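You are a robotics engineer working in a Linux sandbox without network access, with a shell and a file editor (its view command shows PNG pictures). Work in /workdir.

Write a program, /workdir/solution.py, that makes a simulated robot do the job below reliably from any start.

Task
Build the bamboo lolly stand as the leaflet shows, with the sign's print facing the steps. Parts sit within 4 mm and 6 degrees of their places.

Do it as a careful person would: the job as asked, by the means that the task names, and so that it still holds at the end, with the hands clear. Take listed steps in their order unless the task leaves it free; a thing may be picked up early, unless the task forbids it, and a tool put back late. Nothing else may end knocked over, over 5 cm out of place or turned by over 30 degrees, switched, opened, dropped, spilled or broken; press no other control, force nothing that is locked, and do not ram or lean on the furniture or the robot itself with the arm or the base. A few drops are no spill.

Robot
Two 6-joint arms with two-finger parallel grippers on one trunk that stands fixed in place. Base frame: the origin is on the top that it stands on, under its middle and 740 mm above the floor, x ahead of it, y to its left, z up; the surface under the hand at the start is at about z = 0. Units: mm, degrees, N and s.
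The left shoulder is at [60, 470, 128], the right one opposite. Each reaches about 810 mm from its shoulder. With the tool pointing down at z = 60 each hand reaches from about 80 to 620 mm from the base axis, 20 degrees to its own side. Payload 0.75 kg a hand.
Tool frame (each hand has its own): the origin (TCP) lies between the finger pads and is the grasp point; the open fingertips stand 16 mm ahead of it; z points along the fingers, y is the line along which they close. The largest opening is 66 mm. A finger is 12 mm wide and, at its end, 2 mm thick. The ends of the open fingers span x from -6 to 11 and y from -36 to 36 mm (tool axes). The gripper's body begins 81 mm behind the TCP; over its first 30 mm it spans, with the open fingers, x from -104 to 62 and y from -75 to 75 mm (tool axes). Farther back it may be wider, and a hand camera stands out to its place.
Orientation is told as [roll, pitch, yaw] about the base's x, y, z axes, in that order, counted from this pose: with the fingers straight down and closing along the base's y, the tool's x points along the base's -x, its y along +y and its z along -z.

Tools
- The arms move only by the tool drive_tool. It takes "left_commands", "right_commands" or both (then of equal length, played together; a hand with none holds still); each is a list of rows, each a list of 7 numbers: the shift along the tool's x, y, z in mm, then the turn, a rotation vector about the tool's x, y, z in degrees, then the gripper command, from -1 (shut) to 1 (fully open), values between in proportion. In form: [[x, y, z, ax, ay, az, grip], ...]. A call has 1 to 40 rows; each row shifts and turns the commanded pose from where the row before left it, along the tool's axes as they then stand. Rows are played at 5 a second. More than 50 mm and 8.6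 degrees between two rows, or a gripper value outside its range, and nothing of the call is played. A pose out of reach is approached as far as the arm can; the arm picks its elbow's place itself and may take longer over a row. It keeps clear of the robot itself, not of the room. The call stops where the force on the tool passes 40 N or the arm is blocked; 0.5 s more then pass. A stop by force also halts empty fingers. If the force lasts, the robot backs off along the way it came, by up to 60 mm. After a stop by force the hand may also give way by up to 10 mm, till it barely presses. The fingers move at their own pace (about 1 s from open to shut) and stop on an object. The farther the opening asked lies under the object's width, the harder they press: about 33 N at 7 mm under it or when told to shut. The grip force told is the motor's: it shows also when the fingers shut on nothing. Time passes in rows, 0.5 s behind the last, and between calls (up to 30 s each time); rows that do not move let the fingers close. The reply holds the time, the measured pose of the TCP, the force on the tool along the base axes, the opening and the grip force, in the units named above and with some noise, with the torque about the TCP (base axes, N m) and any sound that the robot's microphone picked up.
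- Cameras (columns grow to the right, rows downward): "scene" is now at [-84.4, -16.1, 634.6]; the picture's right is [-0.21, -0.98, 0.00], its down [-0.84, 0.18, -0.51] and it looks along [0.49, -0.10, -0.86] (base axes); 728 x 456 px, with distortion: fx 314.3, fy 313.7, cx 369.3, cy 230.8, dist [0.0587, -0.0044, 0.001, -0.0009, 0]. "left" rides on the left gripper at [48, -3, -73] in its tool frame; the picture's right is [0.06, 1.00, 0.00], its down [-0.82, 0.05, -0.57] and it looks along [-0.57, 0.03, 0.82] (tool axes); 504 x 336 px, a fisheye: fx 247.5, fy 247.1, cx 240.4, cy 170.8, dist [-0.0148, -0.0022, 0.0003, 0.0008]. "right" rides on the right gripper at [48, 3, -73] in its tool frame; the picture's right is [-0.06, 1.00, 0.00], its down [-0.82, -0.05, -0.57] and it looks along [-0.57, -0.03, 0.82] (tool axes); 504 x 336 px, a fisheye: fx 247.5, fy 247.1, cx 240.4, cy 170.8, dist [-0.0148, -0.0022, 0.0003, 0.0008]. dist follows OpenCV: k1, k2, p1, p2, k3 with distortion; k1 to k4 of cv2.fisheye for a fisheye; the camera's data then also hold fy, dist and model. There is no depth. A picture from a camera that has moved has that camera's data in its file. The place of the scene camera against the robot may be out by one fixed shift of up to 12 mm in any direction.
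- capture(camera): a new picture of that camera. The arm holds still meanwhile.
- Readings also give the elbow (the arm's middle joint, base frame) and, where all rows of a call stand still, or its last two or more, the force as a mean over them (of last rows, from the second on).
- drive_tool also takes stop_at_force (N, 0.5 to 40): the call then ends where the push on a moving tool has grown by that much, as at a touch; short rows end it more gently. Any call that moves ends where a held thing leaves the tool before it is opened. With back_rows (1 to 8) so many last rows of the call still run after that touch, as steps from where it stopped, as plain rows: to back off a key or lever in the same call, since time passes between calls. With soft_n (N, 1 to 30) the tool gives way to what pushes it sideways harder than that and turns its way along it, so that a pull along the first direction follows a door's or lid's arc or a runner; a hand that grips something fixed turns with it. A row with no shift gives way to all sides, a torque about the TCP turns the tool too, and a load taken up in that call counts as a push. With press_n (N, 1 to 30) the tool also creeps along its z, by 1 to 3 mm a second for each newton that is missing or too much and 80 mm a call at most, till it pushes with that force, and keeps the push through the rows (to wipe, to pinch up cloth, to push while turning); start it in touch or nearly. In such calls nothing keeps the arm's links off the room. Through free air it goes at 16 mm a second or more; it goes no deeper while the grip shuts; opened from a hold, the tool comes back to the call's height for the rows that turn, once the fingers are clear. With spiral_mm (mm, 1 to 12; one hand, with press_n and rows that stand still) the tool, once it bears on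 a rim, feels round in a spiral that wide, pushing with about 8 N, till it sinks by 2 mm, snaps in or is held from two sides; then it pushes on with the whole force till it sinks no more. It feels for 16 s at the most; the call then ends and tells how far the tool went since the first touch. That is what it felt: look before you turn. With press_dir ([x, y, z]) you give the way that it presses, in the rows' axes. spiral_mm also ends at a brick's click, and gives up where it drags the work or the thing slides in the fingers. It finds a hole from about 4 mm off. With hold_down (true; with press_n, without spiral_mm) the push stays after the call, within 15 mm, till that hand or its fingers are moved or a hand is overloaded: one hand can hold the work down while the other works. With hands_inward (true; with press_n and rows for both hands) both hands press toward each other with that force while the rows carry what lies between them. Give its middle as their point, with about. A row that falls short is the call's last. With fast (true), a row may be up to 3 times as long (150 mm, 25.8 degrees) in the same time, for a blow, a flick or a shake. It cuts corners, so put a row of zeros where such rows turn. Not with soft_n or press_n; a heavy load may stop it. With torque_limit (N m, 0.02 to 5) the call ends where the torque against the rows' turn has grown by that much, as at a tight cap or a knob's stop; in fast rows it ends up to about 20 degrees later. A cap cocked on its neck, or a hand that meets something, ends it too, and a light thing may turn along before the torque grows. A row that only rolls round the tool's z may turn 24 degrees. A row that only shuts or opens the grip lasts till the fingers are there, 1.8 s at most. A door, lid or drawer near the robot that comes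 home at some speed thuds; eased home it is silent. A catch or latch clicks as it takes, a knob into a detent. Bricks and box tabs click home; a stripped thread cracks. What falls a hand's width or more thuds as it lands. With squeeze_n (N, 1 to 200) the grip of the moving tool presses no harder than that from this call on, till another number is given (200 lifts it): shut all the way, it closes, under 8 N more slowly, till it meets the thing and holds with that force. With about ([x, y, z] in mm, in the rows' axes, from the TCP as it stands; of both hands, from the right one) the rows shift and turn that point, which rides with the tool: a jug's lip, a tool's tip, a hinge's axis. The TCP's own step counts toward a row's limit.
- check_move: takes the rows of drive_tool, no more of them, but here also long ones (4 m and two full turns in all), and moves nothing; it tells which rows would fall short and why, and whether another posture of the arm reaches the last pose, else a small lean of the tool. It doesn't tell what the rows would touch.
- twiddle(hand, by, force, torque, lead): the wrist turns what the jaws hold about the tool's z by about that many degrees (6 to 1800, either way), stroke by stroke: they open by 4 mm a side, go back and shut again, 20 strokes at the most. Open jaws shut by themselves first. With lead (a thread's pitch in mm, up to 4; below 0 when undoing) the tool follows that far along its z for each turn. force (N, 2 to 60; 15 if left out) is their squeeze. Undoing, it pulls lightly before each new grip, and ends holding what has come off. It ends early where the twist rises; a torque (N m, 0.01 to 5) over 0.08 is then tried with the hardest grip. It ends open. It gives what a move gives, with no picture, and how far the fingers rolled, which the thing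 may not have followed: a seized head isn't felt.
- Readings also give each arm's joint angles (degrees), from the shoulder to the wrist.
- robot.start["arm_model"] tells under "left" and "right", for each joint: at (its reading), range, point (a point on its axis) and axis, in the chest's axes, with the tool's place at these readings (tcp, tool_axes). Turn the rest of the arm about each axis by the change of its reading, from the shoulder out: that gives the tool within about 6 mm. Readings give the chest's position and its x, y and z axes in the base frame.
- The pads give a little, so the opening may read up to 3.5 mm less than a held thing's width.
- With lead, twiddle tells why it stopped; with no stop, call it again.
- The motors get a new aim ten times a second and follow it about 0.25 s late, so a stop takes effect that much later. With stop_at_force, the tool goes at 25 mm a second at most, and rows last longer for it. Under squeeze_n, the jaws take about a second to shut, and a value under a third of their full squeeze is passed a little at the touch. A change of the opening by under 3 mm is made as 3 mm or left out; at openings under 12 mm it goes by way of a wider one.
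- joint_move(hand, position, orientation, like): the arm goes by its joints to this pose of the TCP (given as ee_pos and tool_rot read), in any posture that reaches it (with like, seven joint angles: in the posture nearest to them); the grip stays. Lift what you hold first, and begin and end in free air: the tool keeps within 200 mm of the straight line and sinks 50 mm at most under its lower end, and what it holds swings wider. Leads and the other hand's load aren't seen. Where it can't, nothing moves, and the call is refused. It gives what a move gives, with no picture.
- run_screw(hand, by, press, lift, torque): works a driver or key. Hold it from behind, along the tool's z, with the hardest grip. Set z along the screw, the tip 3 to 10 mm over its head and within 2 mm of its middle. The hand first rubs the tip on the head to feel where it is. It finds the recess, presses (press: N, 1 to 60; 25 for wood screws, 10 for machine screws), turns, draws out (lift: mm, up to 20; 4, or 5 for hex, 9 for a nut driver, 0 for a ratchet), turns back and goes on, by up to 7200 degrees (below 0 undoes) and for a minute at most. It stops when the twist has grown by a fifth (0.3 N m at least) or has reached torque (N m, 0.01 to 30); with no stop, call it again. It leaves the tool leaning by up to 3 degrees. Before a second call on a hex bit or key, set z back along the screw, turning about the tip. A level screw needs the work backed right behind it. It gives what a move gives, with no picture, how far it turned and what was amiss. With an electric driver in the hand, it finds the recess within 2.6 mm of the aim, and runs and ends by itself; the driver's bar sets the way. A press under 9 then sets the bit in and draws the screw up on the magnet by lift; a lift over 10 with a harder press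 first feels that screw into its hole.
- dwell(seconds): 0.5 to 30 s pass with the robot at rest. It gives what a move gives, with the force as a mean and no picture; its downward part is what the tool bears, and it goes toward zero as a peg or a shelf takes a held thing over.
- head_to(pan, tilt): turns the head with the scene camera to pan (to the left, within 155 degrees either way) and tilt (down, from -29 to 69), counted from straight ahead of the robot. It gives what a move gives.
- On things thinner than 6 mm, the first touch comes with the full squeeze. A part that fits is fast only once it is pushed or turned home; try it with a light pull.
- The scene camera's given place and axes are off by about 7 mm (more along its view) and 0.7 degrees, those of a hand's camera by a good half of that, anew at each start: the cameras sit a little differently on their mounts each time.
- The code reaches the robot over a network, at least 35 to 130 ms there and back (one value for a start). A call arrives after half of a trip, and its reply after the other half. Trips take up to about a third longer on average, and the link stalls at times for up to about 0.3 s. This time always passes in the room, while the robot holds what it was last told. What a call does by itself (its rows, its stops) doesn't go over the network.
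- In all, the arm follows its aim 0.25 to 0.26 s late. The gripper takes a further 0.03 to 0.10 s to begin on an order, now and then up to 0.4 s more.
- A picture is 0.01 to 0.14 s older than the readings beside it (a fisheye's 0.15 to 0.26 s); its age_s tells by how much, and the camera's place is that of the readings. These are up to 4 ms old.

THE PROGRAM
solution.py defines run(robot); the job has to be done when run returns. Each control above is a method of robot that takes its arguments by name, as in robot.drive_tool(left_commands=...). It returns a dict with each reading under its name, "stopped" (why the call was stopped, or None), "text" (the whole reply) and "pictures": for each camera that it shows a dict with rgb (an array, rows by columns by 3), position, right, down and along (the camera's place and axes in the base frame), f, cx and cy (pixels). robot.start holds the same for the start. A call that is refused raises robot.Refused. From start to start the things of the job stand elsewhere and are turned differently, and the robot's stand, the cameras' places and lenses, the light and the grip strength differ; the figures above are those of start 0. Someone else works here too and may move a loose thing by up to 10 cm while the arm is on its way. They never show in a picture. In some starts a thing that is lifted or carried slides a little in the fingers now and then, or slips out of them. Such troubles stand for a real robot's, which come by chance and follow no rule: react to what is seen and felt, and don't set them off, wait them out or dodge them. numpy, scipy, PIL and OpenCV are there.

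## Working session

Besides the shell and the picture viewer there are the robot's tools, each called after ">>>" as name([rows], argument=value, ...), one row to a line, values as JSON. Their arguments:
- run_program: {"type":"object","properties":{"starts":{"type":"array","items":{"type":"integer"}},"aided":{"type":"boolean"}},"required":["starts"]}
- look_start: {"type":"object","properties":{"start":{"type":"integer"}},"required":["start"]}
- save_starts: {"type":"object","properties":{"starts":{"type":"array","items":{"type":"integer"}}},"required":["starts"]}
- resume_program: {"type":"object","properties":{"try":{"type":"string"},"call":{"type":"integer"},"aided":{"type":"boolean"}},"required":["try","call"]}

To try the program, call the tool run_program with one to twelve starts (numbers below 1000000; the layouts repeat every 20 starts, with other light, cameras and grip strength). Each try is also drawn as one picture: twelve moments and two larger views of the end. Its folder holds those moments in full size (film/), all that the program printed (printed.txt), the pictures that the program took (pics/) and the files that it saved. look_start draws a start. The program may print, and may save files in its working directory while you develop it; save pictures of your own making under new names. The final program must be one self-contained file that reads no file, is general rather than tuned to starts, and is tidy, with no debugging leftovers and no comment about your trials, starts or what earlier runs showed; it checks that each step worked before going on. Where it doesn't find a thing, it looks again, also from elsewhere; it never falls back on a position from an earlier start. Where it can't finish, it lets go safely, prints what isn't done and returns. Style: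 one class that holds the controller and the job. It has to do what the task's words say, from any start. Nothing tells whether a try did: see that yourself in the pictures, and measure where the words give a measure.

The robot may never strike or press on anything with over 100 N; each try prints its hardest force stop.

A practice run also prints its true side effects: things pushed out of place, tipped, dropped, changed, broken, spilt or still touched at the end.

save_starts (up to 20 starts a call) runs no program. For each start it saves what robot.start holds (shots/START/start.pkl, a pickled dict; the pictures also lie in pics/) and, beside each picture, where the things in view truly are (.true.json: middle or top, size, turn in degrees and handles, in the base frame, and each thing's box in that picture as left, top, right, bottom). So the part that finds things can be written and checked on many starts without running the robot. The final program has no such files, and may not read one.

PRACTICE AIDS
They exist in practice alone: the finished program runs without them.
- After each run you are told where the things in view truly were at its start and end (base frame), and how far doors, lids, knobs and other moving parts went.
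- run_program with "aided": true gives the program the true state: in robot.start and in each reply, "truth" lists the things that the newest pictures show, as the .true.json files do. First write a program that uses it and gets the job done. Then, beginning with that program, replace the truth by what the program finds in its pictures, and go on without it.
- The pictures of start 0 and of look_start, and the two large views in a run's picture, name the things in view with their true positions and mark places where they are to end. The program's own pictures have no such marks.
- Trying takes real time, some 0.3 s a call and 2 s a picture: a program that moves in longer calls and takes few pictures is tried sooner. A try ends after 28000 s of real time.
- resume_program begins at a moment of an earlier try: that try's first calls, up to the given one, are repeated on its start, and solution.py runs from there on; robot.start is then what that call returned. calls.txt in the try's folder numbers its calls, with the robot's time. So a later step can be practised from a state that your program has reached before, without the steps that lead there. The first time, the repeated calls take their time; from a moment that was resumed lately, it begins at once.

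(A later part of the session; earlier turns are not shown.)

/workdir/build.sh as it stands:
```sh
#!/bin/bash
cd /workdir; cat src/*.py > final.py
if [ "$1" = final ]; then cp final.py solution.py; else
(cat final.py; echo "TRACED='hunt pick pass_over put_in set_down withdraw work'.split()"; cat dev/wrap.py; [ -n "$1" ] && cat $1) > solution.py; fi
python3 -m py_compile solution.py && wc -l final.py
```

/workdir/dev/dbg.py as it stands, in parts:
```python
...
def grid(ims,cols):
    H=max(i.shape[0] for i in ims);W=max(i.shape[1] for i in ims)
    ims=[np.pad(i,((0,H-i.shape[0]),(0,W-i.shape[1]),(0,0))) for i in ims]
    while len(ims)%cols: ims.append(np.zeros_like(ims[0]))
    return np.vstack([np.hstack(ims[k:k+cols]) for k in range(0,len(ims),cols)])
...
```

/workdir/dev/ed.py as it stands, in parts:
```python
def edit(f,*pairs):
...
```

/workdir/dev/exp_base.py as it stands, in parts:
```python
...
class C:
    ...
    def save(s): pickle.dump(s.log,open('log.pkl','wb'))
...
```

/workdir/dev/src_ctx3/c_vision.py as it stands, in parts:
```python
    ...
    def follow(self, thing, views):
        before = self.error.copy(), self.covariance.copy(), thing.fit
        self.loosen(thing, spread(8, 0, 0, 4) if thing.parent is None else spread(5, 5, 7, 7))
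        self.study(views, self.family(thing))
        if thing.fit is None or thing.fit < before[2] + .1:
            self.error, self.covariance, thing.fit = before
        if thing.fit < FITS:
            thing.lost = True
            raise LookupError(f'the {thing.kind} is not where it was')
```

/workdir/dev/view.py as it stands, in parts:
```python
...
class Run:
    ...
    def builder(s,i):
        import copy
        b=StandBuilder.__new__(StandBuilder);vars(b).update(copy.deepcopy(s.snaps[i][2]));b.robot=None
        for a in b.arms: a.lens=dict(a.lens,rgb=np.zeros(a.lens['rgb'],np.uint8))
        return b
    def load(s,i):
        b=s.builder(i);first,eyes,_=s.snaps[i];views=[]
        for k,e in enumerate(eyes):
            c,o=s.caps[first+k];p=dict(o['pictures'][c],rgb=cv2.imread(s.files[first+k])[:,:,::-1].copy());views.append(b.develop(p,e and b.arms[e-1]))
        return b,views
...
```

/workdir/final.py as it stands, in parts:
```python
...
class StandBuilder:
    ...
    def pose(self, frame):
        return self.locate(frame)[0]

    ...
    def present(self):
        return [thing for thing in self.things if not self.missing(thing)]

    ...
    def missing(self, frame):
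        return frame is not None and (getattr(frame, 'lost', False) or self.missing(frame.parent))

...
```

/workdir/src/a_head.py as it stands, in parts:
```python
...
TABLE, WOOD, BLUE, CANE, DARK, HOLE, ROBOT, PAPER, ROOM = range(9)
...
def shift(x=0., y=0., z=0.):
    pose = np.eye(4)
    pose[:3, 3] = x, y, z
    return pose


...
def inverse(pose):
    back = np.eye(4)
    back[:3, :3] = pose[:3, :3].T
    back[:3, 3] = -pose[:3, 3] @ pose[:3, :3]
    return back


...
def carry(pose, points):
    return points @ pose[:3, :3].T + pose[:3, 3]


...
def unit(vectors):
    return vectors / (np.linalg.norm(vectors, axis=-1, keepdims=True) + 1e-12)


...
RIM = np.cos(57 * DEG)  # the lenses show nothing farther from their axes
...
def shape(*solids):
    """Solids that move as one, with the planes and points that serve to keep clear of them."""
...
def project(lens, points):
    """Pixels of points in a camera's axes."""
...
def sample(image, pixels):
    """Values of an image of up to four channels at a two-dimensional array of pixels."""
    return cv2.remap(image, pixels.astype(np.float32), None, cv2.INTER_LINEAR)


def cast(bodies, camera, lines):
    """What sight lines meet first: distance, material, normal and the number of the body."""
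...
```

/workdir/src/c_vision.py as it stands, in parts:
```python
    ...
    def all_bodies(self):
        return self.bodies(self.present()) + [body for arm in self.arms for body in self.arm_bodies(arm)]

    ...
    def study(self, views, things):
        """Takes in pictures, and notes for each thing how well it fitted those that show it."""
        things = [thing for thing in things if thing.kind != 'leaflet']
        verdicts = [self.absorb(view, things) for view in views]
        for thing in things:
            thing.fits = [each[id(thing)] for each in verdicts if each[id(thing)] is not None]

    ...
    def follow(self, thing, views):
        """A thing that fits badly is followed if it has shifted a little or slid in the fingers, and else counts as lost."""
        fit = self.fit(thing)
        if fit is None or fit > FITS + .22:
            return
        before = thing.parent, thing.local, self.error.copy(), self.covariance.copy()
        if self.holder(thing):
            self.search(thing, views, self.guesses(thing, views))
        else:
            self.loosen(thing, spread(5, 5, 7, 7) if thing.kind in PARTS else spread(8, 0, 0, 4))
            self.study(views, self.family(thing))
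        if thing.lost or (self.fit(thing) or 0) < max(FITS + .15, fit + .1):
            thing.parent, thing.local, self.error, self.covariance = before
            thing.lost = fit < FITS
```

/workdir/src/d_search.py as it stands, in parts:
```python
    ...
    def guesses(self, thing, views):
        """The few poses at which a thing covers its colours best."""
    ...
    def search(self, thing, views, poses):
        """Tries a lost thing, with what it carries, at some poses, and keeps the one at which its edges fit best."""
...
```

```bash
cd /workdir/dev && for f in wrap.py t25.py show.py drop.py dbg.py ed.py view.py mv.py ev.py lg.sh; do echo "=== $f"; cat $f; done; ls ../runs
```

```text
=== wrap.py


# ======== development wrapper ========
import pickle, time, traceback, copy
np.set_printoptions(precision=1, suppress=True, linewidth=220)
TRUE = {'leaflet': 'lolly stand leaflet', 'base': 'lolly stand base', 'pole board': 'pole board', 'rail board': 'rail board', 'side': 'stepped side',
        'rail': 'slotted rail', 'pole': 'bamboo pole', 'sign': 'price sign'}
MID = {'leaflet': 0, 'base': 12, 'pole board': 8, 'rail board': 12, 'side': 51.7, 'rail': 4.3, 'pole': 75, 'sign': 23}
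def strip(o):
    if isinstance(o, dict): return {k: (v.shape if k == 'rgb' else strip(v)) for k, v in o.items() if k != 'text'}
    return o
class Spy:
    def __init__(s, robot): s.r = robot; s.start = robot.start; s.Refused = robot.Refused; s.n = 0; s.log = []; s.clock = 0; s.truth = []; s.shots = 0
    def __getattr__(s, name):
        def call(**kw):
            s.n += 1; o = getattr(s.r, name)(**kw); s.log.append((name, kw, strip(o)))
            s.clock = o.get('clock', s.clock)
            if name == 'capture': s.shots += 1; s.truth = o.get('truth', s.truth)
            if o.get('stopped') or 'ound' in o.get('text', '').replace('around', '').replace('round', ''): say('!!', name, o.get('stopped'), [l for l in o['text'].split('\n') if 'ound' in l])
            return o
        return call
LOG = open('log.txt', 'w'); DEPTH = [0]; SPY = []
def say(*a): print('%4d %4d' % (SPY[0].n, SPY[0].clock), ' ' * DEPTH[0], *a, file=LOG, flush=True)
def v6(T): return vector_of(T) * [1, 1, 1, 1 / DEG, 1 / DEG, 1 / DEG]
def nm(b, t): return (t.kind[:2] + t.kind[5:6].upper() + (str(b.parts.index(t)) if t in b.parts else '')) if hasattr(t, 'kind') else getattr(t, 'name', '')
def gs(g): return '(%s l%d%s)' % (','.join('%d' % x for x in g[:3, 3]), np.arccos(np.clip(-g[2, 2], -1, 1)) / DEG + .5, '+-'[int(g[2, 0] < 0)])
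class Dev(StandBuilder):
    snaps = []
    def capture(s, eyes):
        first = s.robot.shots; views = super().capture(eyes)
        state = {k: v for k, v in vars(s).items() if k != 'robot'}
        memo = {id(a.lens): strip(a.lens) for a in s.arms}
        s.snaps.append((first, [e and s.arms.index(e) + 1 for e in eyes], copy.deepcopy(state, memo)))
        for k, v in enumerate(views): v.shot = '%d.%d' % (len(s.snaps) - 1, k)
        return views
    def absorb(s, view, things):
        v = super().absorb(view, things)
        view.said = '%s%s[' % (view.shot, view.arm.name[0].upper() if view.arm else 'S') + ' '.join('%s:%d' % (nm(s, t), v[id(t)][0] * 99) for t in things if v[id(t)] is not None and (v[id(t)][0] < .5 or t in s.focus)) + ']'
        return v
    focus = []
    def look(s, eyes, needed=()):
        s.focus = list(needed); before = [s.local(t) for t in needed]
        views = super().look(eyes, needed)
        extra = [nm(s, t) + str(v6(inverse(T) @ s.local(t))) for t, T in zip(needed, before) if abs(v6(inverse(T) @ s.local(t))).max() > .5][:3]
        for a in s.arms:
            if a.part is not None and a.part.place is not None:
                m = s.misses(a.part, s.seat(a.part))
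                if abs(m).max() < 70: extra.append('miss %s sd%.2f' % (m.ravel(), s.doubt(a.part, s.covariance) ** .5))
        say(*[v.said for v in views], *extra)
        return views
    def follow(s, thing, views):
        f = s.fit(thing); p = s.pose(thing); super().follow(thing, views)
        if f is not None and f <= FITS + .22: say('FOLLOW', nm(s, thing), '%.2f' % f, '->', '%.2f' % (s.fit(thing) or 0), 'LOST' * int(thing.lost), v6(inverse(p) @ s.pose(thing)))
    def search(s, thing, views, poses):
        super().search(thing, views, poses); say('SEARCH', nm(s, thing), len(poses), 'LOST' if thing.lost else v6(s.pose(thing)))
    def survey(s):
        super().survey(); say('surveyed', ''.join('01'[int(p.done)] for p in s.parts)); s.report(True)
    def move(s, arm, tool, *a, **k):
        start = s.pose(arm.tool); super().move(arm, tool, *a, **k); now = s.pose(arm.tool)
        if abs((now - tool)[:3, 3]).max() > 1.5 or 1: say('move', arm.name[0], (tool - start)[:3, 3], 'err', v6(inverse(tool) @ now)[3:], (now - tool)[:3, 3])
    def wiggle(s, arm, tool):
        super().wiggle(arm, tool); say('WIGGLE', (s.pose(arm.tool) - tool)[:3, 3])
    def plan(s, part):
        f, g = super().plan(part); f and say('plan', nm(s, part), f.arm.name, gs(f.grasp.pose), '%.1f' % f.cost, g and gs(g.grasp.pose)); return f, g
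    def set_opening(s, arm, o):
        super().set_opening(arm, o); say('grip', arm.name[0], '%.0f' % o, arm.width)
    def route(s, arm, goal):
        r = super().route(arm, goal); say('route', arm.name[0], len(r), (goal / DEG).round()); return r
    def report(s, brief=False):
        for t in s.present():
            if brief and (t.parent is not None or t.kind not in PARTS): continue
            p = carry(s.pose(t), np.array([0, 96 * (t.kind == 'leaflet'), MID[t.kind]])); c = [x for x in s.robot.truth if x['name'] == TRUE[t.kind]]
            if c:
                x = min(c, key=lambda x: np.linalg.norm(x['centre'] - p)); say('  truth', nm(s, t), x['centre'], x['yaw'], x['tilt'], 'est-true', p - x['centre'])
def traced(name):
    def f(s, *a, **k):
        say(name, *[nm(s, x) for x in a if hasattr(x, 'rows') or hasattr(x, 'name')]); DEPTH[0] += 1
        try: return getattr(StandBuilder, name)(s, *a, **k)
        except Exception as e:
            if not hasattr(e, 'told'): e.told = 1; say('XX', type(e).__name__, e)
            raise
        finally: DEPTH[0] -= 1
    return f
for _n in TRACED:
    if hasattr(StandBuilder, _n): setattr(Dev, _n, traced(_n))
def run(robot):
    globals()['print'] = lambda *a, _p=print, **k: None if str(a[0]).startswith('Trouble') else _p(*a, **k)
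    spy = Spy(robot); SPY.append(spy); t0 = time.time(); c0 = time.process_time(); b = Dev(spy)
    try: b.run()
    except Exception: print(traceback.format_exc()[-500:])
    finally:
        b.report(); print('calls', spy.n, 'shots', spy.shots, 'clock %d real %d cpu %d' % (spy.clock, time.time() - t0, time.process_time() - c0))
        pickle.dump((strip(robot.start), spy.log, b.snaps), open('log.pkl', 'wb'))
=== t25.py
from view import *
for r,i in(('014_start7',16),('015_start11',39),('014_start6',79),('015_start11',40),('014_start8',7),('014_start8',75),('014_start10',87)):
    R=Run(r);b,views=R.load(i);t=[a.part for a in b.arms if a.part][0];p=b.local(t);b.study(views,b.present());f=b.fit(t);t0=time.time()
    G=b.guesses(t,views);P=b.pose(t)
    b.follow(t,views);fin=R.builder(i+5);tf=fin.parts[b.parts.index(t)]
    print(r,i,t.kind,'%.2f -> %.2f'%(f,b.fit(t) or 0),t.lost,vector_of(inverse(p)@b.local(t))*[1,1,1,57,57,57],'later',vector_of(inverse(p)@fin.local(tf))*[1,1,1,57,57,57],'%.1fs'%(time.time()-t0),[vector_of(inverse(P)@g)[:3].round() for g in G[:3]])
=== show.py

def _run(s):
    s.survey()
    for part, spots in ((s.parts[2], [((50, 0, 0), (0, 0, -1))]), (s.parts[5], [((0, 0, 0), (0, 0, -1))]), (s.parts[7], [((50, 0, 30), (0, -1, -.4)), ((50, 0, 30), (0, 1, -.4))])):
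        arm = s.arms[part.kind != 'pole']; c, p, o, g = min([(r[0] + g.cost, r[1], r[2], g) for g in PARTS[part.kind].grasps for r in [s.taking(arm, part, g)]], key=lambda x: x[0]); s.pick(part, Record(arm=arm, grasp=g, opening=o, tool=inverse(s.pose(part)) @ p @ g.pose)); eye = s.other(arm)
        for point, normal in spots:
            best = []
            for _ in range(30000):
                pose = shift(*s.random.uniform([200, -60, 260], [330, 60, 380])); pose[:3, :3] = Rotation.random().as_matrix()
                j, c = s.stance(arm, pose @ inverse(s.local(part)))
                if c > 2: continue
                p = carry(pose, np.array(point, float)); n = unit(pose[:3, :3] @ normal + s.random.normal(size=3) * .3)
                j2, c2 = s.stance(eye, aimed(p + 140 * n, p, s.random.uniform(-3, 3)) @ turn(X, -12 * DEG) @ inverse(s.local(eye.eye)))
                if c2 < 3 and clearance(s.loaded_bodies(arm, j), s.arm_bodies(eye, j2), 20) >= 20 and s.room(eye, j2, s.furniture([part]), 30) >= 30: best.append((c + c2, j, j2))
                if len(best) > 5: break
            _, j, j2 = min(best, key=lambda b: b[0]); s.park(eye); s.travel(arm, j); s.travel(eye, j2); s.look([eye, arm]); say('SHOWN', len(s.snaps) - 1); s.park(eye)
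        s.attempt(s.set_down, arm); s.look([arm])
Dev.run = _run
=== drop.py

# forced drops, for practice
ROUNDS = 30
_RNG = np.random.default_rng(int(time.time() * 1000) % 100000); _DONE = set(); _ARMED = {}
_pick, _drive = Dev.pick, Dev.drive
def pick(s, part, hold):
    if id(part) not in _DONE: _DONE.add(id(part)); _ARMED['mode'] = _RNG.choice(['lift', 'way', 'way', 'way'])
    return _pick(s, part, hold)
def drive(s, arm, aims):
    mode = _ARMED.get('mode')
    if mode and arm.part and len(aims) > 4 and (mode == 'lift' or len(aims) > 10):
        _ARMED.clear(); k = _RNG.integers(3, len(aims))
        _drive(s, arm, aims[:k]); part = arm.part; say('DROP', nm(s, part), mode, s.pose(part)[:3, 3])
        arm.part = None; arm.opening = min(arm.width + 8, 66); _drive(s, arm, [None] * 3); arm.part = part; arm.opening = 0
        return _drive(s, arm, [None] * 8)
    return _drive(s, arm, aims)
Dev.pick, Dev.drive = pick, drive
=== dbg.py
import glob,pickle,json,time,sys
import numpy as np,cv2
np.set_printoptions(precision=2,suppress=True,linewidth=200)
exec(''.join(open(f).read() for f in sorted(glob.glob('/workdir/src/*.py'))))
def grid(ims,cols):
    H=max(i.shape[0] for i in ims);W=max(i.shape[1] for i in ims)
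    ims=[np.pad(i,((0,H-i.shape[0]),(0,W-i.shape[1]),(0,0))) for i in ims]
    while len(ims)%cols: ims.append(np.zeros_like(ims[0]))
    return np.vstack([np.hstack(ims[k:k+cols]) for k in range(0,len(ims),cols)])
def drawmarks(rgb,m,z=1.5,text=''):
    im=cv2.resize(rgb[:,:,::-1],None,fx=z,fy=z,interpolation=cv2.INTER_CUBIC)
    if m is not None:
      for k,u in enumerate(m.pixel):
        col=(255,255,0) if not hasattr(m,'fit') else (0,255,0) if m.fit[k]>0 and abs(m.miss[k])<2.5*m.noise[k] else (0,0,255) if m.fit[k]>0 else (255,0,255)
        cv2.circle(im,tuple(np.round((u+.5)*z-.5).astype(int)),1,col,-1)
    cv2.putText(im,text,(5,16),0,.5,(0,0,255),2)
    return im
def shot(n):
    st=pickle.load(open(f'/workdir/shots/{n}/start.pkl','rb'));tr={}
    for f in glob.glob(f'/workdir/shots/{n}/pics/*.true.json'):
        for t in json.load(open(f))['things']: tr[t['name']]=t
    return st,tr
NAMES={'base':'lolly stand base','pole board':'pole board','rail board':'rail board','leaflet':'lolly stand leaflet'}
def truepose(tr,k):
    t=tr[NAMES[k]];T=shift(*t['centre'][:2])@turn(Z,t['yaw']*DEG)
    return T@shift(y=-96) if k=='leaflet' else T
def seeded(st,tr):
    b=StandBuilder(Record(start=st));C={k:b.add_thing(k,None,truepose(tr,k),spread(.5,0,0,.4)) for k in NAMES}
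    for k,p,T in KIT: b.add_thing(k,C[p],T,spread(.5,.3,.3,.3))
    return b
def fmt(b,v): return ' '.join((t.kind[:1]+t.kind[5:6]+':'+('--' if v[id(t)] is None else '%2d'%(v[id(t)][0]*99))) for t in b.things if id(t) in v)+''.join(' F:%s'%(v[id(a.tool)] and round(v[id(a.tool)][0],2)) for a in b.arms if id(a.tool) in v)
=== ed.py
def edit(f,*pairs):
    p='/workdir/src/'+f if '/' not in f else f;s=open(p).read()
    for a,b in zip(pairs[::2],pairs[1::2]):
        if isinstance(a,tuple):
            i=s.index(a[0]);j=s.index(a[1],i+1) if a[1] else len(s);s=s[:i]+b+s[j:]
        else:
            assert s.count(a)==1,(f,s.count(a),a);s=s.replace(a,b)
    open(p,'w').write(s)
=== view.py
# view.py RUN snap.k [snap.k ...] [z=..] : overlays after re-running the look
from dbg import *
class Run:
    def __init__(s,d):
        s.d=sorted(glob.glob(f'/workdir/runs/{d}*'))[0];s.start,s.log,s.snaps=pickle.load(open(s.d+'/log.pkl','rb'))
        s.files=[f for f in sorted(glob.glob(s.d+'/pics/*.png'),key=lambda f:int(f.split('/')[-1].split('_')[0])) if '/000_' not in f];s.caps=[(kw['camera'],o) for n,kw,o in s.log if n=='capture']
    def builder(s,i):
        import copy
        b=StandBuilder.__new__(StandBuilder);vars(b).update(copy.deepcopy(s.snaps[i][2]));b.robot=None
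        for a in b.arms: a.lens=dict(a.lens,rgb=np.zeros(a.lens['rgb'],np.uint8))
        return b
    def load(s,i):
        b=s.builder(i);first,eyes,_=s.snaps[i];views=[]
        for k,e in enumerate(eyes):
            c,o=s.caps[first+k];p=dict(o['pictures'][c],rgb=cv2.imread(s.files[first+k])[:,:,::-1].copy());views.append(b.develop(p,e and b.arms[e-1]))
        return b,views
def crop(b,v,t,size,z,raw=False):
    u=project(v.lens,carry(inverse(b.pose(v.frame))@b.pose(t),SHAPES[t.kind].middle));im=drawmarks(v.lens['rgb'],None if raw else v.marks,z)
    return cv2.getRectSubPix(im,size,tuple(map(float,u*z)))
if __name__=='__main__':
    R=Run(sys.argv[1]);opt=dict(a.split('=') for a in sys.argv[2:] if '=' in a);ims=[]
    for a in sys.argv[2:]:
        if '=' in a: continue
        a,*f=a.split(':');i,k=map(int,a.split('.'));b,views=R.load(i)
        for j,v in enumerate(views[:k+1]): r=b.absorb(v,[t for t in b.present() if t.kind!='leaflet'])
        print(a,fmt(b,r));z=float(opt.get('z',1.3 if v.arm else .9))
        if f:
            t=(b.parts+b.things)[int(f[0])];z=float(f[1]) if f[1:] else 3
            if 'both' in opt: ims.append(crop(b,v,t,(480,420),z,True))
            im=crop(b,v,t,(480,420),z);cv2.putText(im,a,(5,16),0,.5,(0,0,255),2);ims.append(im)
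        else: ims.append(drawmarks(v.lens['rgb'],None if 'raw' in opt else v.marks,z,a))
    cv2.imwrite('/workdir/dev/m1.png',grid(ims,min(len(ims),int(opt.get('c',4 if f else 3)))))
=== mv.py
# mv.py z cols RUN:snap.k ... : overlays from several runs
from view import *
ims=[];runs={}
for a in sys.argv[3:]:
    r,s,*f=a.split(':');R=runs.setdefault(r,None) or Run(r);runs[r]=R;i,k=map(int,s.split('.'));b,views=R.load(i)
    for v in views[:k+1]: res=b.absorb(v,[t for t in b.present() if t.kind!='leaflet'])
    print(a,fmt(b,res))
    if f: im=crop(b,v,(b.parts+b.things)[int(f[0])],(504,400),float(f[1]));cv2.putText(im,a[4:],(5,16),0,.5,(0,0,255),2);ims.append(im)
    else: ims.append(drawmarks(v.lens['rgb'],v.marks,float(sys.argv[1]),a[4:]))
cv2.imwrite('m1.png',grid(ims,int(sys.argv[2])))
=== ev.py
# ev.py RUNPREFIX : notable events
import sys,glob,re
for d in sorted(glob.glob('/workdir/runs/'+sys.argv[1]+'*'),key=lambda d:int(d.split('start')[1].split('_')[0])):
    L=open(d+'/log.txt').read().split('\n');out=[];le='';part='';moves=0;ins=[]
    for l in L:
        t=re.sub(r'\s+',' ',l).strip().replace('[ ','[').replace(' ]',']')
        if ' put_in ' in l: ins.append([t.split()[-1],0])
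        if ins and ' miss ' in l and re.search(r'L\[.*R\[|R\[.*L\[',l): ins[-1][1]+=1
        if re.search('FOLLOW.*LOST|XX|!!|hunt|set_down|WIGGLE|DROP|MOVED',l) or ('SEARCH' in l and int(t.split()[0])>20): out.append(t[:150]);continue
        for m in re.finditer(r'(\w+)\[([-\d. ]+)\]',t.split('miss')[0]):
            v=m.group(2).split()
            if len(v)==6 and 'move' not in t and 'route' not in t and max(abs(float(x)) for x in (v[:5] if m.group(1)[:2]=='po' else v))>float(sys.argv[2] if sys.argv[2:] else 4): out.append(t.split()[0]+' '+m.group(0))
        if 'truth le' in l: le=t.split('est-true')[1]
    print('==',d.split('/')[-1],' '.join('%s:%d'%tuple(x) for x in ins),'le',le)
    seen={}
    for o in out:
        k=re.sub(r'^\d+ \d+ ','',o);k=k if 'XX' in k or 'hunt' in k else None
        seen[k]=seen.get(k,0)+1
        if k is None or seen[k]<3: print('   ',o)
=== lg.sh
#!/bin/bash
# lg.sh RUN from to [grep -v pattern]
awk -v a=$2 -v b=$3 '$1>=a && $1<=b' /workdir/runs/$1*/log.txt | grep -v -E "${4:-route|reach_for|let_go|build_in}" | sed -E 's/  +/ /g; s/\[ /[/g; s/ \]/]/g; s/^ ?([0-9]+) [0-9]+/\1/' | cut -c1-${W:-185}
002_start1
003_start0
004_start0
005_start0
006_start0
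007_start0
008_start0
008_start1
008_start2
009_start0
010_start0
011_start0
012_start3
013_start0
013_start12
013_start4
013_start7
014_start1
014_start10
014_start11
014_start13
014_start14
014_start2
014_start4
014_start5
014_start6
014_start7
014_start8
014_start9
015_start11
015_start2
015_start5
015_start9
016_start0
017_start0
```

View /workdir/start0/pics/000_scene.png

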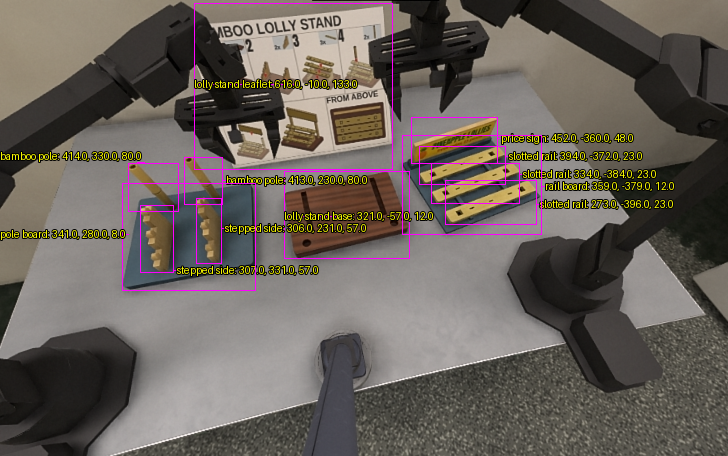

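```bash
cd /workdir/dev && python3 mv.py 1.2 3 014_start7:16.0 014_start7:16.1 015_start11:39.0 015_start11:39.1 014_start6:79.0 014_start6:79.1 && python3 t25.py
```

```text
014_start7:16.0 b:-- pb:99 rb:-- s:-- s:41 r:-- r:-- r:-- p:-- p:69 s:--
014_start7:16.1 b:96 pb:99 rb:95 s:85 s:36 r:90 r:90 r:92 p:94 p:-- s:96
015_start11:39.0 b:86 pb:99 rb:-- s:-- s:35 r:-- r:-- r:-- p:-- p:-- s:--
015_start11:39.1 b:92 pb:99 rb:99 s:-- s:63 r:-- r:-- r:-- p:94 p:84 s:99
014_start6:79.0 b:-- pb:-- rb:93 s:-- s:-- r:-- r:-- r:-- p:-- p:-- s:56
014_start6:79.1 b:89 pb:99 rb:95 s:-- s:-- r:99 r:99 r:96 p:94 p:92 s:23
014_start7 16 side 0.41 -> 0.41 True [-0.02  0.02 -0.02  0.   -0.    0.  ] later [ -0.49  -3.77 -24.59   2.01   0.17   0.12] 1.9s []
015_start11 39 side 0.39 -> 0.39 True [ 0.45 -0.02  0.02 -0.25 -1.4   0.82] later [  1.37  -1.45 -38.34   0.03  -0.54   0.31] 1.9s []
014_start6 79 sign 0.40 -> 0.92 False [  0.46  -1.22 -25.44   0.18  -0.58  -0.2 ] later [ -0.81  -0.96 -26.55   0.36  -0.5    0.16] 1.8s [array([  6.,  -0., -47.]), array([ 10.,  -0., -49.])]
015_start11 40 side 0.53 -> 0.98 False [  0.62   9.52 -33.5   -3.93   0.55  -0.8 ] later [  21.07  111.76   64.86 -119.61  122.64   12.41] 1.8s []
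014_start8 7 side 0.64 -> 0.75 False [ 0.4  -1.61 -0.01 -1.04 -0.31 -0.36] later [-0.5   0.86 -0.15  1.03  0.56 -0.76] 1.9s []
014_start8 75 pole 0.63 -> 0.67 False [-0.09 -0.77 -0.06 -0.64 -0.02 -1.21] later [-96.59 -62.82  79.29 -42.96 163.61  17.14] 3.2s []
014_start10 87 sign 0.88 -> 0.88 False [-0.07  0.85  0.34  1.02  0.11  0.01] later [-1.25 -0.27 -0.14  0.02 -0.11  0.09] 0.9s []
```

View /workdir/dev/m1.png

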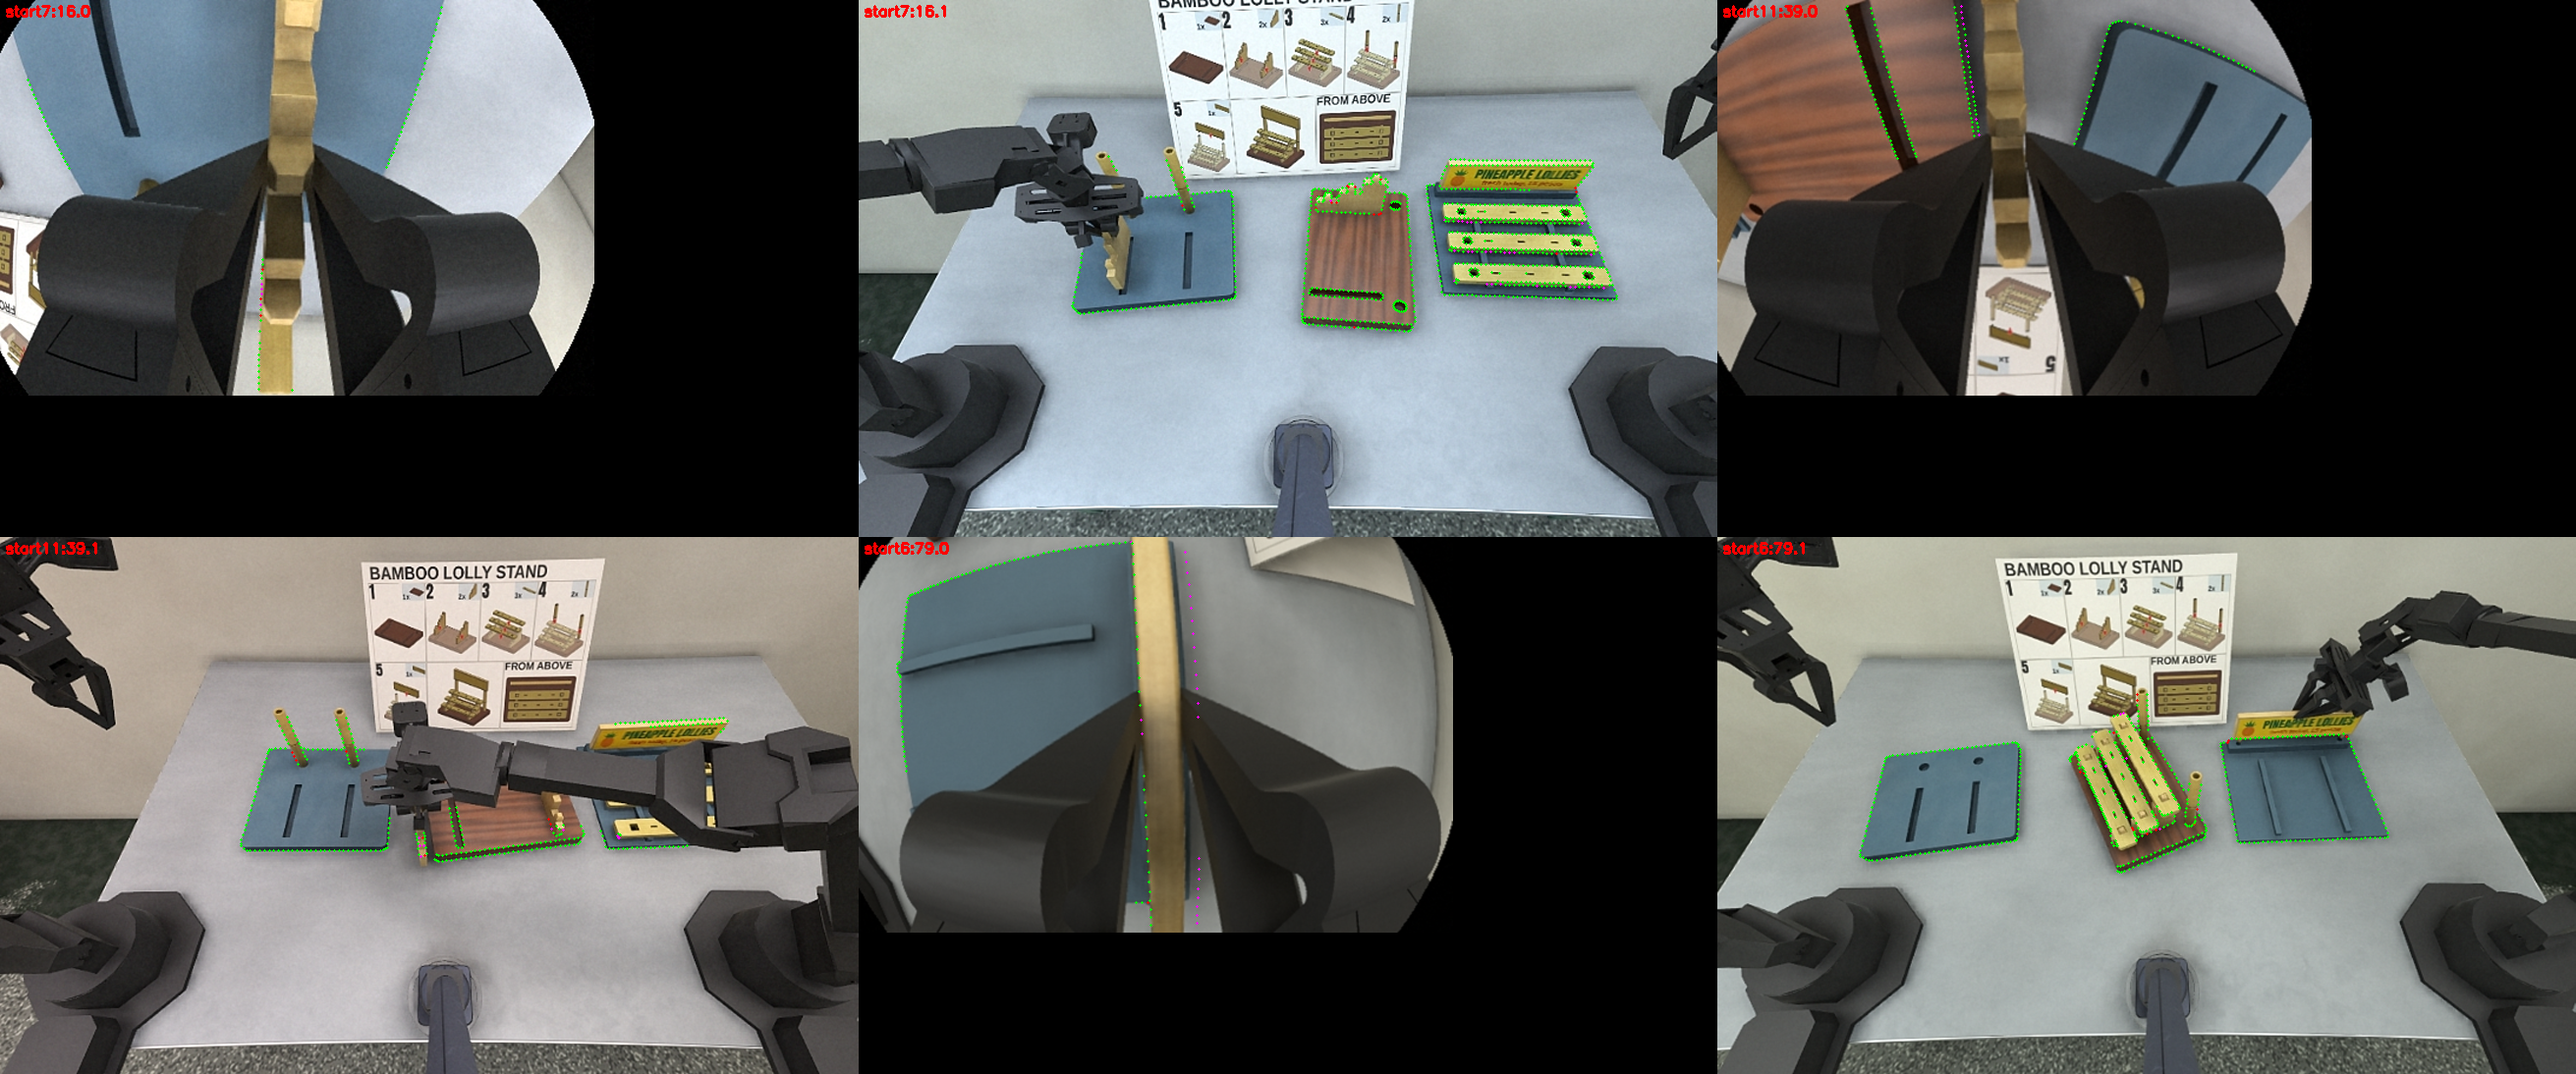

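```bash
cd /workdir/dev && python3 - <<'E'
from ed import edit
edit('c_vision.py',"""            self.search(thing, views, self.guesses(thing, views))
        else:""","""            thing.lost = True
            slides = [shift(z=-drop) @ self.pose(thing) for drop in (10, 20, 30, 40)]
            self.search(thing, views, self.guesses(thing, views) + slides)
        else:""")
E
sed -i 's/G=b.guesses(t,views)/t.lost=True;G=b.guesses(t,views);t.lost=False/' t25.py; python3 t25.py
```

```text
014_start7 16 side 0.41 -> 0.92 False [ -0.27  -0.92 -21.05  -0.24  -0.06   0.19] later [ -0.49  -3.77 -24.59   2.01   0.17   0.12] 3.5s [array([  0., -38.,   2.]), array([ -0.,  -3., -23.]), array([  0., -50.,   9.])]
015_start11 39 side 0.39 -> 0.95 False [  0.99  -2.   -38.15  -0.24  -0.22   0.51] later [  1.37  -1.45 -38.34   0.03  -0.54   0.31] 3.0s [array([ -1., -12., -46.]), array([ -1.,  -2., -53.]), array([ -1., -18., -38.])]
014_start6 79 sign 0.40 -> 0.90 False [  0.59  -1.44 -25.16  -0.03  -0.71  -0.23] later [ -0.81  -0.96 -26.55   0.36  -0.5    0.16] 2.6s [array([ -4.,  -0., -31.])]
015_start11 40 side 0.53 -> 0.98 False [  0.63   9.56 -33.52  -3.91   0.54  -0.81] later [  21.07  111.76   64.86 -119.61  122.64   12.41] 3.4s [array([ -0., -20.,   1.]), array([  0., -31.,   5.]), array([ 1., 45., 18.])]
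014_start8 7 side 0.64 -> 0.74 False [ 0.34 -1.53 -0.07 -0.99 -0.27 -0.33] later [-0.5   0.86 -0.15  1.03  0.56 -0.76] 3.1s [array([  1., -50.,  21.]), array([  1., -47.,  35.]), array([ -0.,   5., -12.])]
014_start8 75 pole 0.63 -> 0.67 False [-0.09 -0.77 -0.06 -0.64 -0.02 -1.21] later [-96.59 -62.82  79.29 -42.96 163.61  17.14] 4.7s [array([1., 2., 2.]), array([ 2.,  6., -2.])]
014_start10 87 sign 0.88 -> 0.88 False [-0.07  0.85  0.34  1.02  0.11  0.01] later [-1.25 -0.27 -0.14  0.02 -0.11  0.09] 0.9s [array([ 3., -0., -6.])]
```

```bash
cd /workdir && grep -n "slides" src/c_vision.py && ./build.sh dev/show.py
```

```text
245:            slides = [shift(z=-drop) @ self.pose(thing) for drop in (10, 20, 30, 40)]
246:            self.search(thing, views, self.guesses(thing, views) + slides)
1588 final.py
```

>>> run_program(starts=[0], aided=true)

```text
start 0: the program ran to its end; ended at 245 s after 108 calls; force stops 0; side effects: show sign is still touched; picture: runs/018_start0/film.png
truly, at the start (base frame, mm): lolly stand base middle [321.0, -57.0, 12.0], turned 93.0 degrees; stepped side middle [307.0, 331.0, 57.0], turned -90.0 degrees; bamboo pole middle [414.0, 330.0, 80.0], turned -90.0 degrees; stepped side middle [306.0, 231.0, 57.0], turned -90.0 degrees; bamboo pole middle [413.0, 230.0, 80.0], turned -90.0 degrees; slotted rail middle [273.0, -396.0, 23.0], turned -79.0 degrees; slotted rail middle [334.0, -384.0, 23.0], turned -79.0 degrees; slotted rail middle [394.0, -372.0, 23.0], turned -79.0 degrees; price sign middle [452.0, -360.0, 48.0], turned -79.0 degrees; pole board middle [341.0, 280.0, 8.0], turned -90.0 degrees; lolly stand leaflet middle [616.0, -10.0, 133.0], turned -90.0 degrees; rail board middle [359.0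, -379.0, 12.0], turned -79.0 degrees
truly, at the end (base frame, mm): lolly stand base middle [321.0, -57.0, 12.0], turned 93.0 degrees; stepped side middle [307.0, 331.0, 57.0], turned -90.0 degrees; bamboo pole middle [414.0, 330.0, 80.0], turned -90.0 degrees; stepped side middle [306.0, 231.0, 57.0], turned -90.0 degrees; bamboo pole middle [151.0, 298.0, 75.0], turned -102.0 degrees; slotted rail middle [153.0, -63.0, 5.0], turned -93.0 degrees; slotted rail middle [334.0, -384.0, 23.0], turned -79.0 degrees; slotted rail middle [394.0, -372.0, 23.0], turned -79.0 degrees; price sign middle [240.0, 23.0, 361.0], turned 24.0 degrees; pole board middle [341.0, 280.0, 8.0], turned -90.0 degrees
calls 108 shots 37 clock 245 real 225 cpu 20
```

```bash
cd /workdir/dev && grep -E "SHOWN|XX|set_down|FOLLOW" ../runs/018*/log.txt; S=$(grep SHOWN ../runs/018*/log.txt | awk '{print $4".0"}' | tr '\n' ' '); python3 view.py 018 $S raw=1 c=2
```

```text
  35   56  SHOWN 7
  36   63  set_down right
  67  134  SHOWN 13
  68  143  set_down left
  98  210  SHOWN 19
 105  237  SHOWN 20
 106  243  set_down right
 106  243   XX RuntimeError there is no room to lay the sign down
7.0 b:98 pb:99 rb:93 s:-- s:-- r:73 r:95 r:91 p:-- p:-- s:88 F:0.97
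13.0 b:-- pb:-- rb:-- s:-- s:-- r:99 r:-- r:-- p:93 p:-- s:-- F:1.0
19.0 b:98 pb:-- rb:99 s:-- s:-- r:-- r:93 r:89 p:-- p:-- s:83 F:0.82
20.0 b:99 pb:-- rb:95 s:-- s:-- r:99 r:83 r:83 p:-- p:-- s:90 F:0.94
```

View /workdir/dev/m1.png

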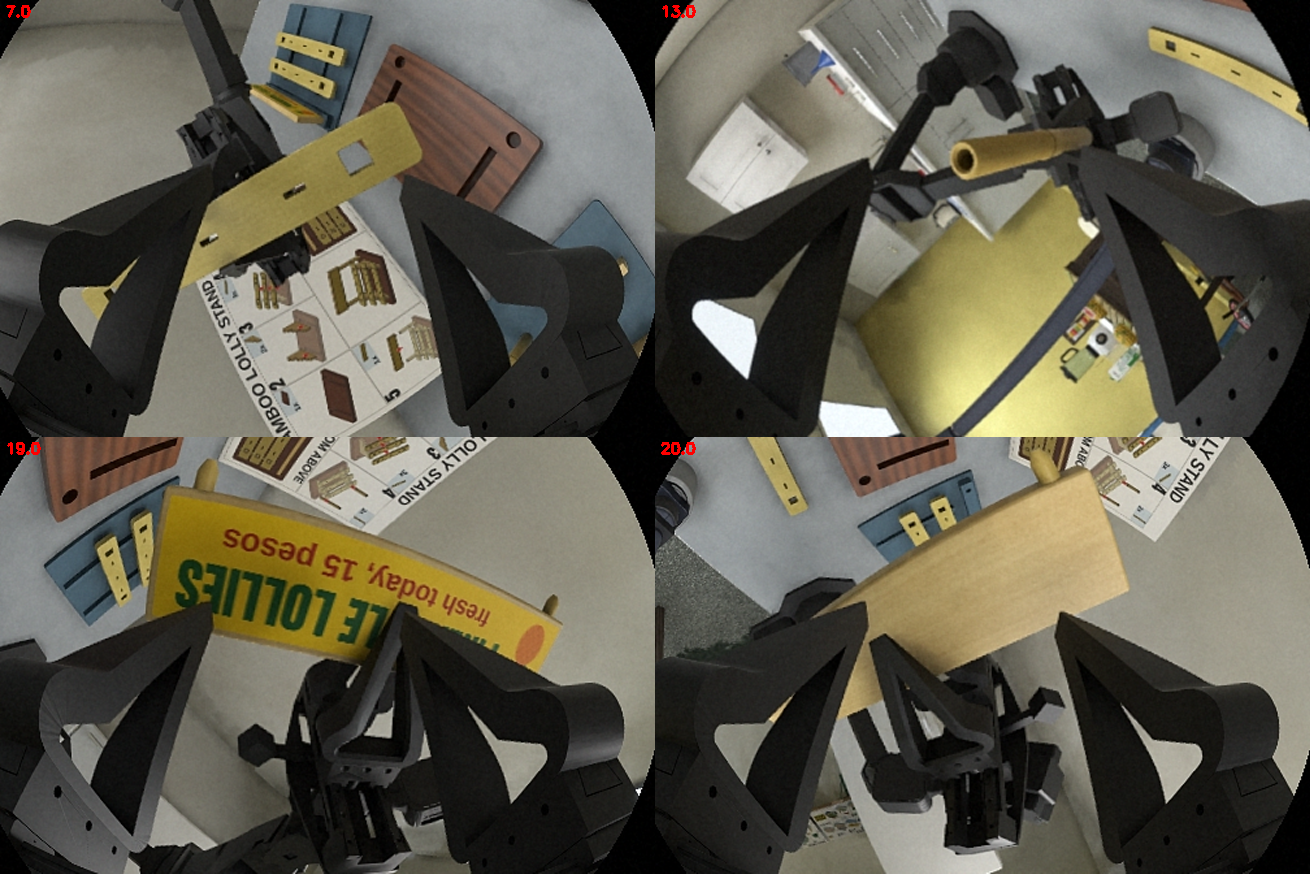

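```bash
cd /workdir/dev && cat > t26.py <<'E'
from view import *
# rectified strips of the pole along its axis, from close hand views
ims=[]
for r in ('013_start0','014_start8','014_start9','018_start0'):
    R=Run(r);best=[]
    for i,(first,eyes,st) in enumerate(R.snaps):
        b=R.builder(i)
        for k,e in enumerate(eyes):
            if not e: continue
            a=b.arms[e-1];cam=b.pose(a.eye)
            for t in b.parts[5:7]:
                P=inverse(cam)@b.pose(t);pts=carry(P,np.array([[0,0,z] for z in np.linspace(0,150,12)],float));u=unit(pts)
                if (u[:,2]>.62).all() and t.parent is not b.base:
                    px=project(a.lens,pts)
                    if (px>5).all() and (px[:,1]<330).all():
                        d,m,n,_=cast(b.all_bodies(),cam,u)
                        if (m==CANE).sum()>=10: best.append((np.linalg.norm(px[0]-px[-1]),i,k,b.parts.index(t)))
    best.sort(reverse=True);used=set()
    for L,i,k,j in best:
        if any(abs(i-x)<3 for x in used) or len(used)>=3: continue
        used.add(i);b,views=R.load(i);b.study(views,b.present());v=views[k];t=b.parts[j];P=inverse(b.pose(v.frame))@b.pose(t)
        eye=inverse(P)[:3,3];side=unit(np.cross([0,0,1],eye*[1,1,0]));front=unit(eye*[1,1,0])
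        zz,ss=np.mgrid[162:-12:-.25,-15:15:.25];pts=ss[...,None]*side+zz[...,None]*[0,0,1]+np.sqrt(np.maximum(8.9**2-ss**2,0))[...,None]*front
        im=cv2.remap(v.lens['rgb'],project(v.lens,carry(P,pts)).astype(np.float32),None,cv2.INTER_CUBIC)[:,:,::-1].copy()
        for z in(0,75,150): cv2.line(im,(0,int((162-z)*4)),(10,int((162-z)*4)),(0,0,255),1)
        ims.append(im);print(r,i,k,j,int(L))
cv2.imwrite('m1.png',grid(ims,len(ims)))
E
python3 t26.py
```

```text
013_start0 71 0 6 215
013_start0 75 1 6 214
013_start0 61 0 6 140
014_start8 61 0 5 263
014_start8 64 1 5 263
014_start8 67 1 5 263
014_start9 70 0 6 219
014_start9 74 1 6 215
014_start9 19 0 6 169
018_start0 13 1 5 216
018_start0 10 0 5 162
018_start0 2 1 5 59
```

View /workdir/dev/m1.png

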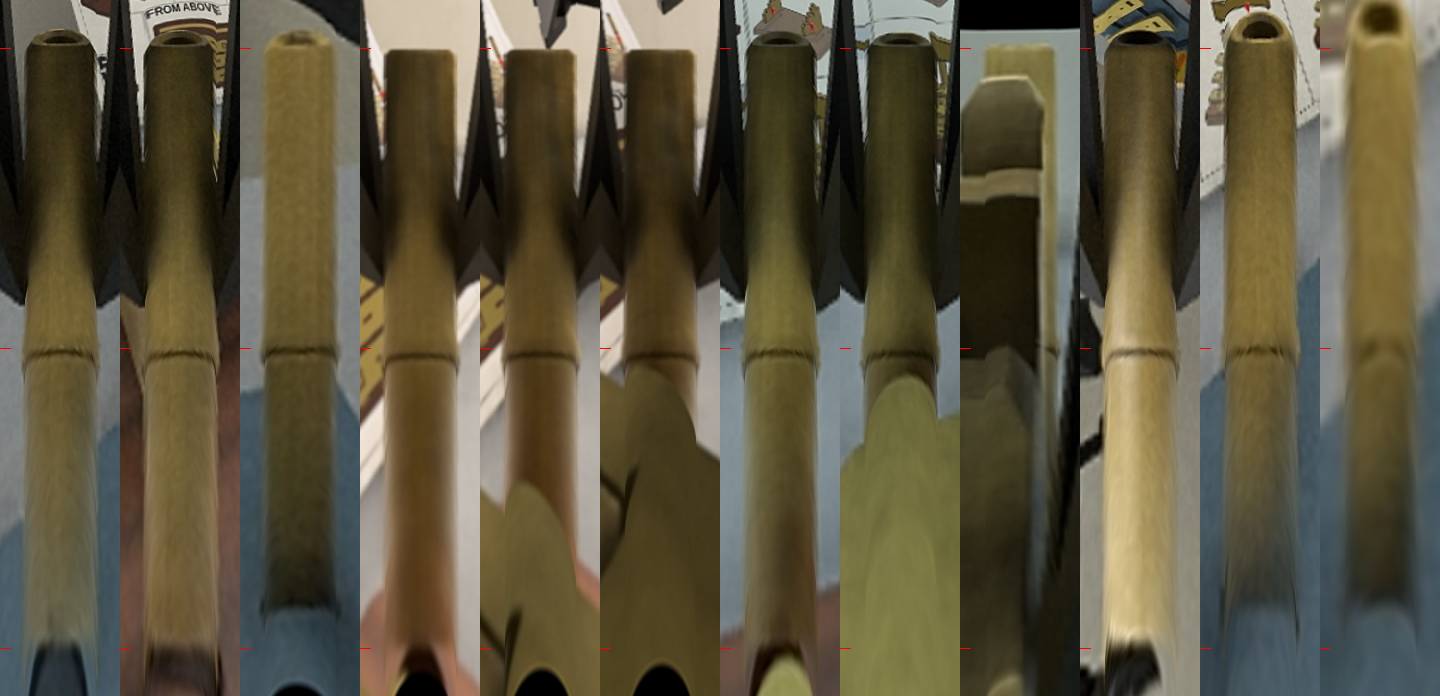

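```bash
cd /workdir/dev && cat > t27.py <<'E'
from view import *
import os
out=[]
for d in sorted(glob.glob('/workdir/runs/01[3458]*')):
    r=d.split('/')[-1];R=Run(r);n=len(R.snaps)
    for i in list(range(0,n,9))+list(range(n-14,n,2)):
        if i<0: continue
        b=R.builder(i);t=b.parts[7]
        if b.missing(t): continue
        b,views=R.load(i);t=b.parts[7];b.study(views,b.present())
        for k,v in enumerate(views):
            cam=b.pose(v.frame);L=inverse(cam)@b.pose(t);eye=inverse(L)[:3,3];face=np.sign(eye[1])
            g=np.mgrid[-100:101:10,8:52:6].reshape(2,-1).T;pts=np.c_[g[:,0],np.full(len(g),5.8*face),g[:,1]]
            seen=carry(L,pts);px=project(v.lens,seen);d_=cast(b.all_bodies(),cam,unit(seen))[0]
            slant=abs(unit(eye-pts)[:,1])
            ok=(d_>np.linalg.norm(seen,axis=1)-1)&(unit(seen)[:,2]>RIM)&(px>3).all(1)&(px<np.array(v.image.shape[1::-1])-3).all(1)&(slant>.25)
            if ok.sum()>40:
                to=sample(v.tones,px[None])[0][ok];ch=sample(v.chances,px[None])[0][ok]
                out.append((face,np.median(slant[ok]),*np.median(to,0),*np.percentile(to[:,1],[10,30]),np.percentile(to[:,0],90)-np.percentile(to[:,0],10),ch[:,2].mean(),ch[:,0].mean()))
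out=np.array(out);np.save('sg.npy',out)
for f in(-1,1):
    o=out[out[:,0]==f];print(f,len(o));print(np.percentile(o[:,1:],[0,2,10,50,90,98,100],axis=0))
E
time python3 t27.py
```

```text
-1 300
[[ 0.27  0.07 -1.75 -0.84 -2.1  -1.86  0.22  0.22  0.  ]
 [ 0.29  0.11 -1.65 -0.76 -2.01 -1.8   0.27  0.28  0.  ]
 [ 0.43  0.15 -1.55 -0.71 -1.85 -1.69  0.33  0.41  0.  ]
 [ 0.58  0.19 -1.46 -0.6  -1.75 -1.59  0.43  0.51  0.  ]
 [ 0.67  0.23 -1.29 -0.43 -1.54 -1.4   0.6   0.68  0.  ]
 [ 0.78  0.25 -1.17 -0.31 -1.38 -1.25  0.72  0.82  0.  ]
 [ 0.95  0.28 -0.97 -0.28 -1.23 -1.08  0.95  0.96  0.03]]
1 14
[[ 0.31  0.15 -0.45 -0.51 -0.47 -0.46  0.02  0.87  0.08]
 [ 0.32  0.15 -0.45 -0.5  -0.47 -0.46  0.02  0.87  0.08]
 [ 0.35  0.15 -0.45 -0.48 -0.47 -0.46  0.02  0.87  0.08]
 [ 0.54  0.16 -0.42 -0.19 -0.44 -0.43  0.03  0.88  0.11]
 [ 0.61  0.18 -0.38 -0.11 -0.42 -0.4   0.03  0.91  0.12]
 [ 0.76  0.18 -0.37  0.01 -0.41 -0.39  0.03  0.91  0.12]
 [ 0.82  0.18 -0.36  0.05 -0.41 -0.39  0.03  0.92  0.12]]
real	3m46.193s
user	5m42.559s
sys	0m1.449s
```

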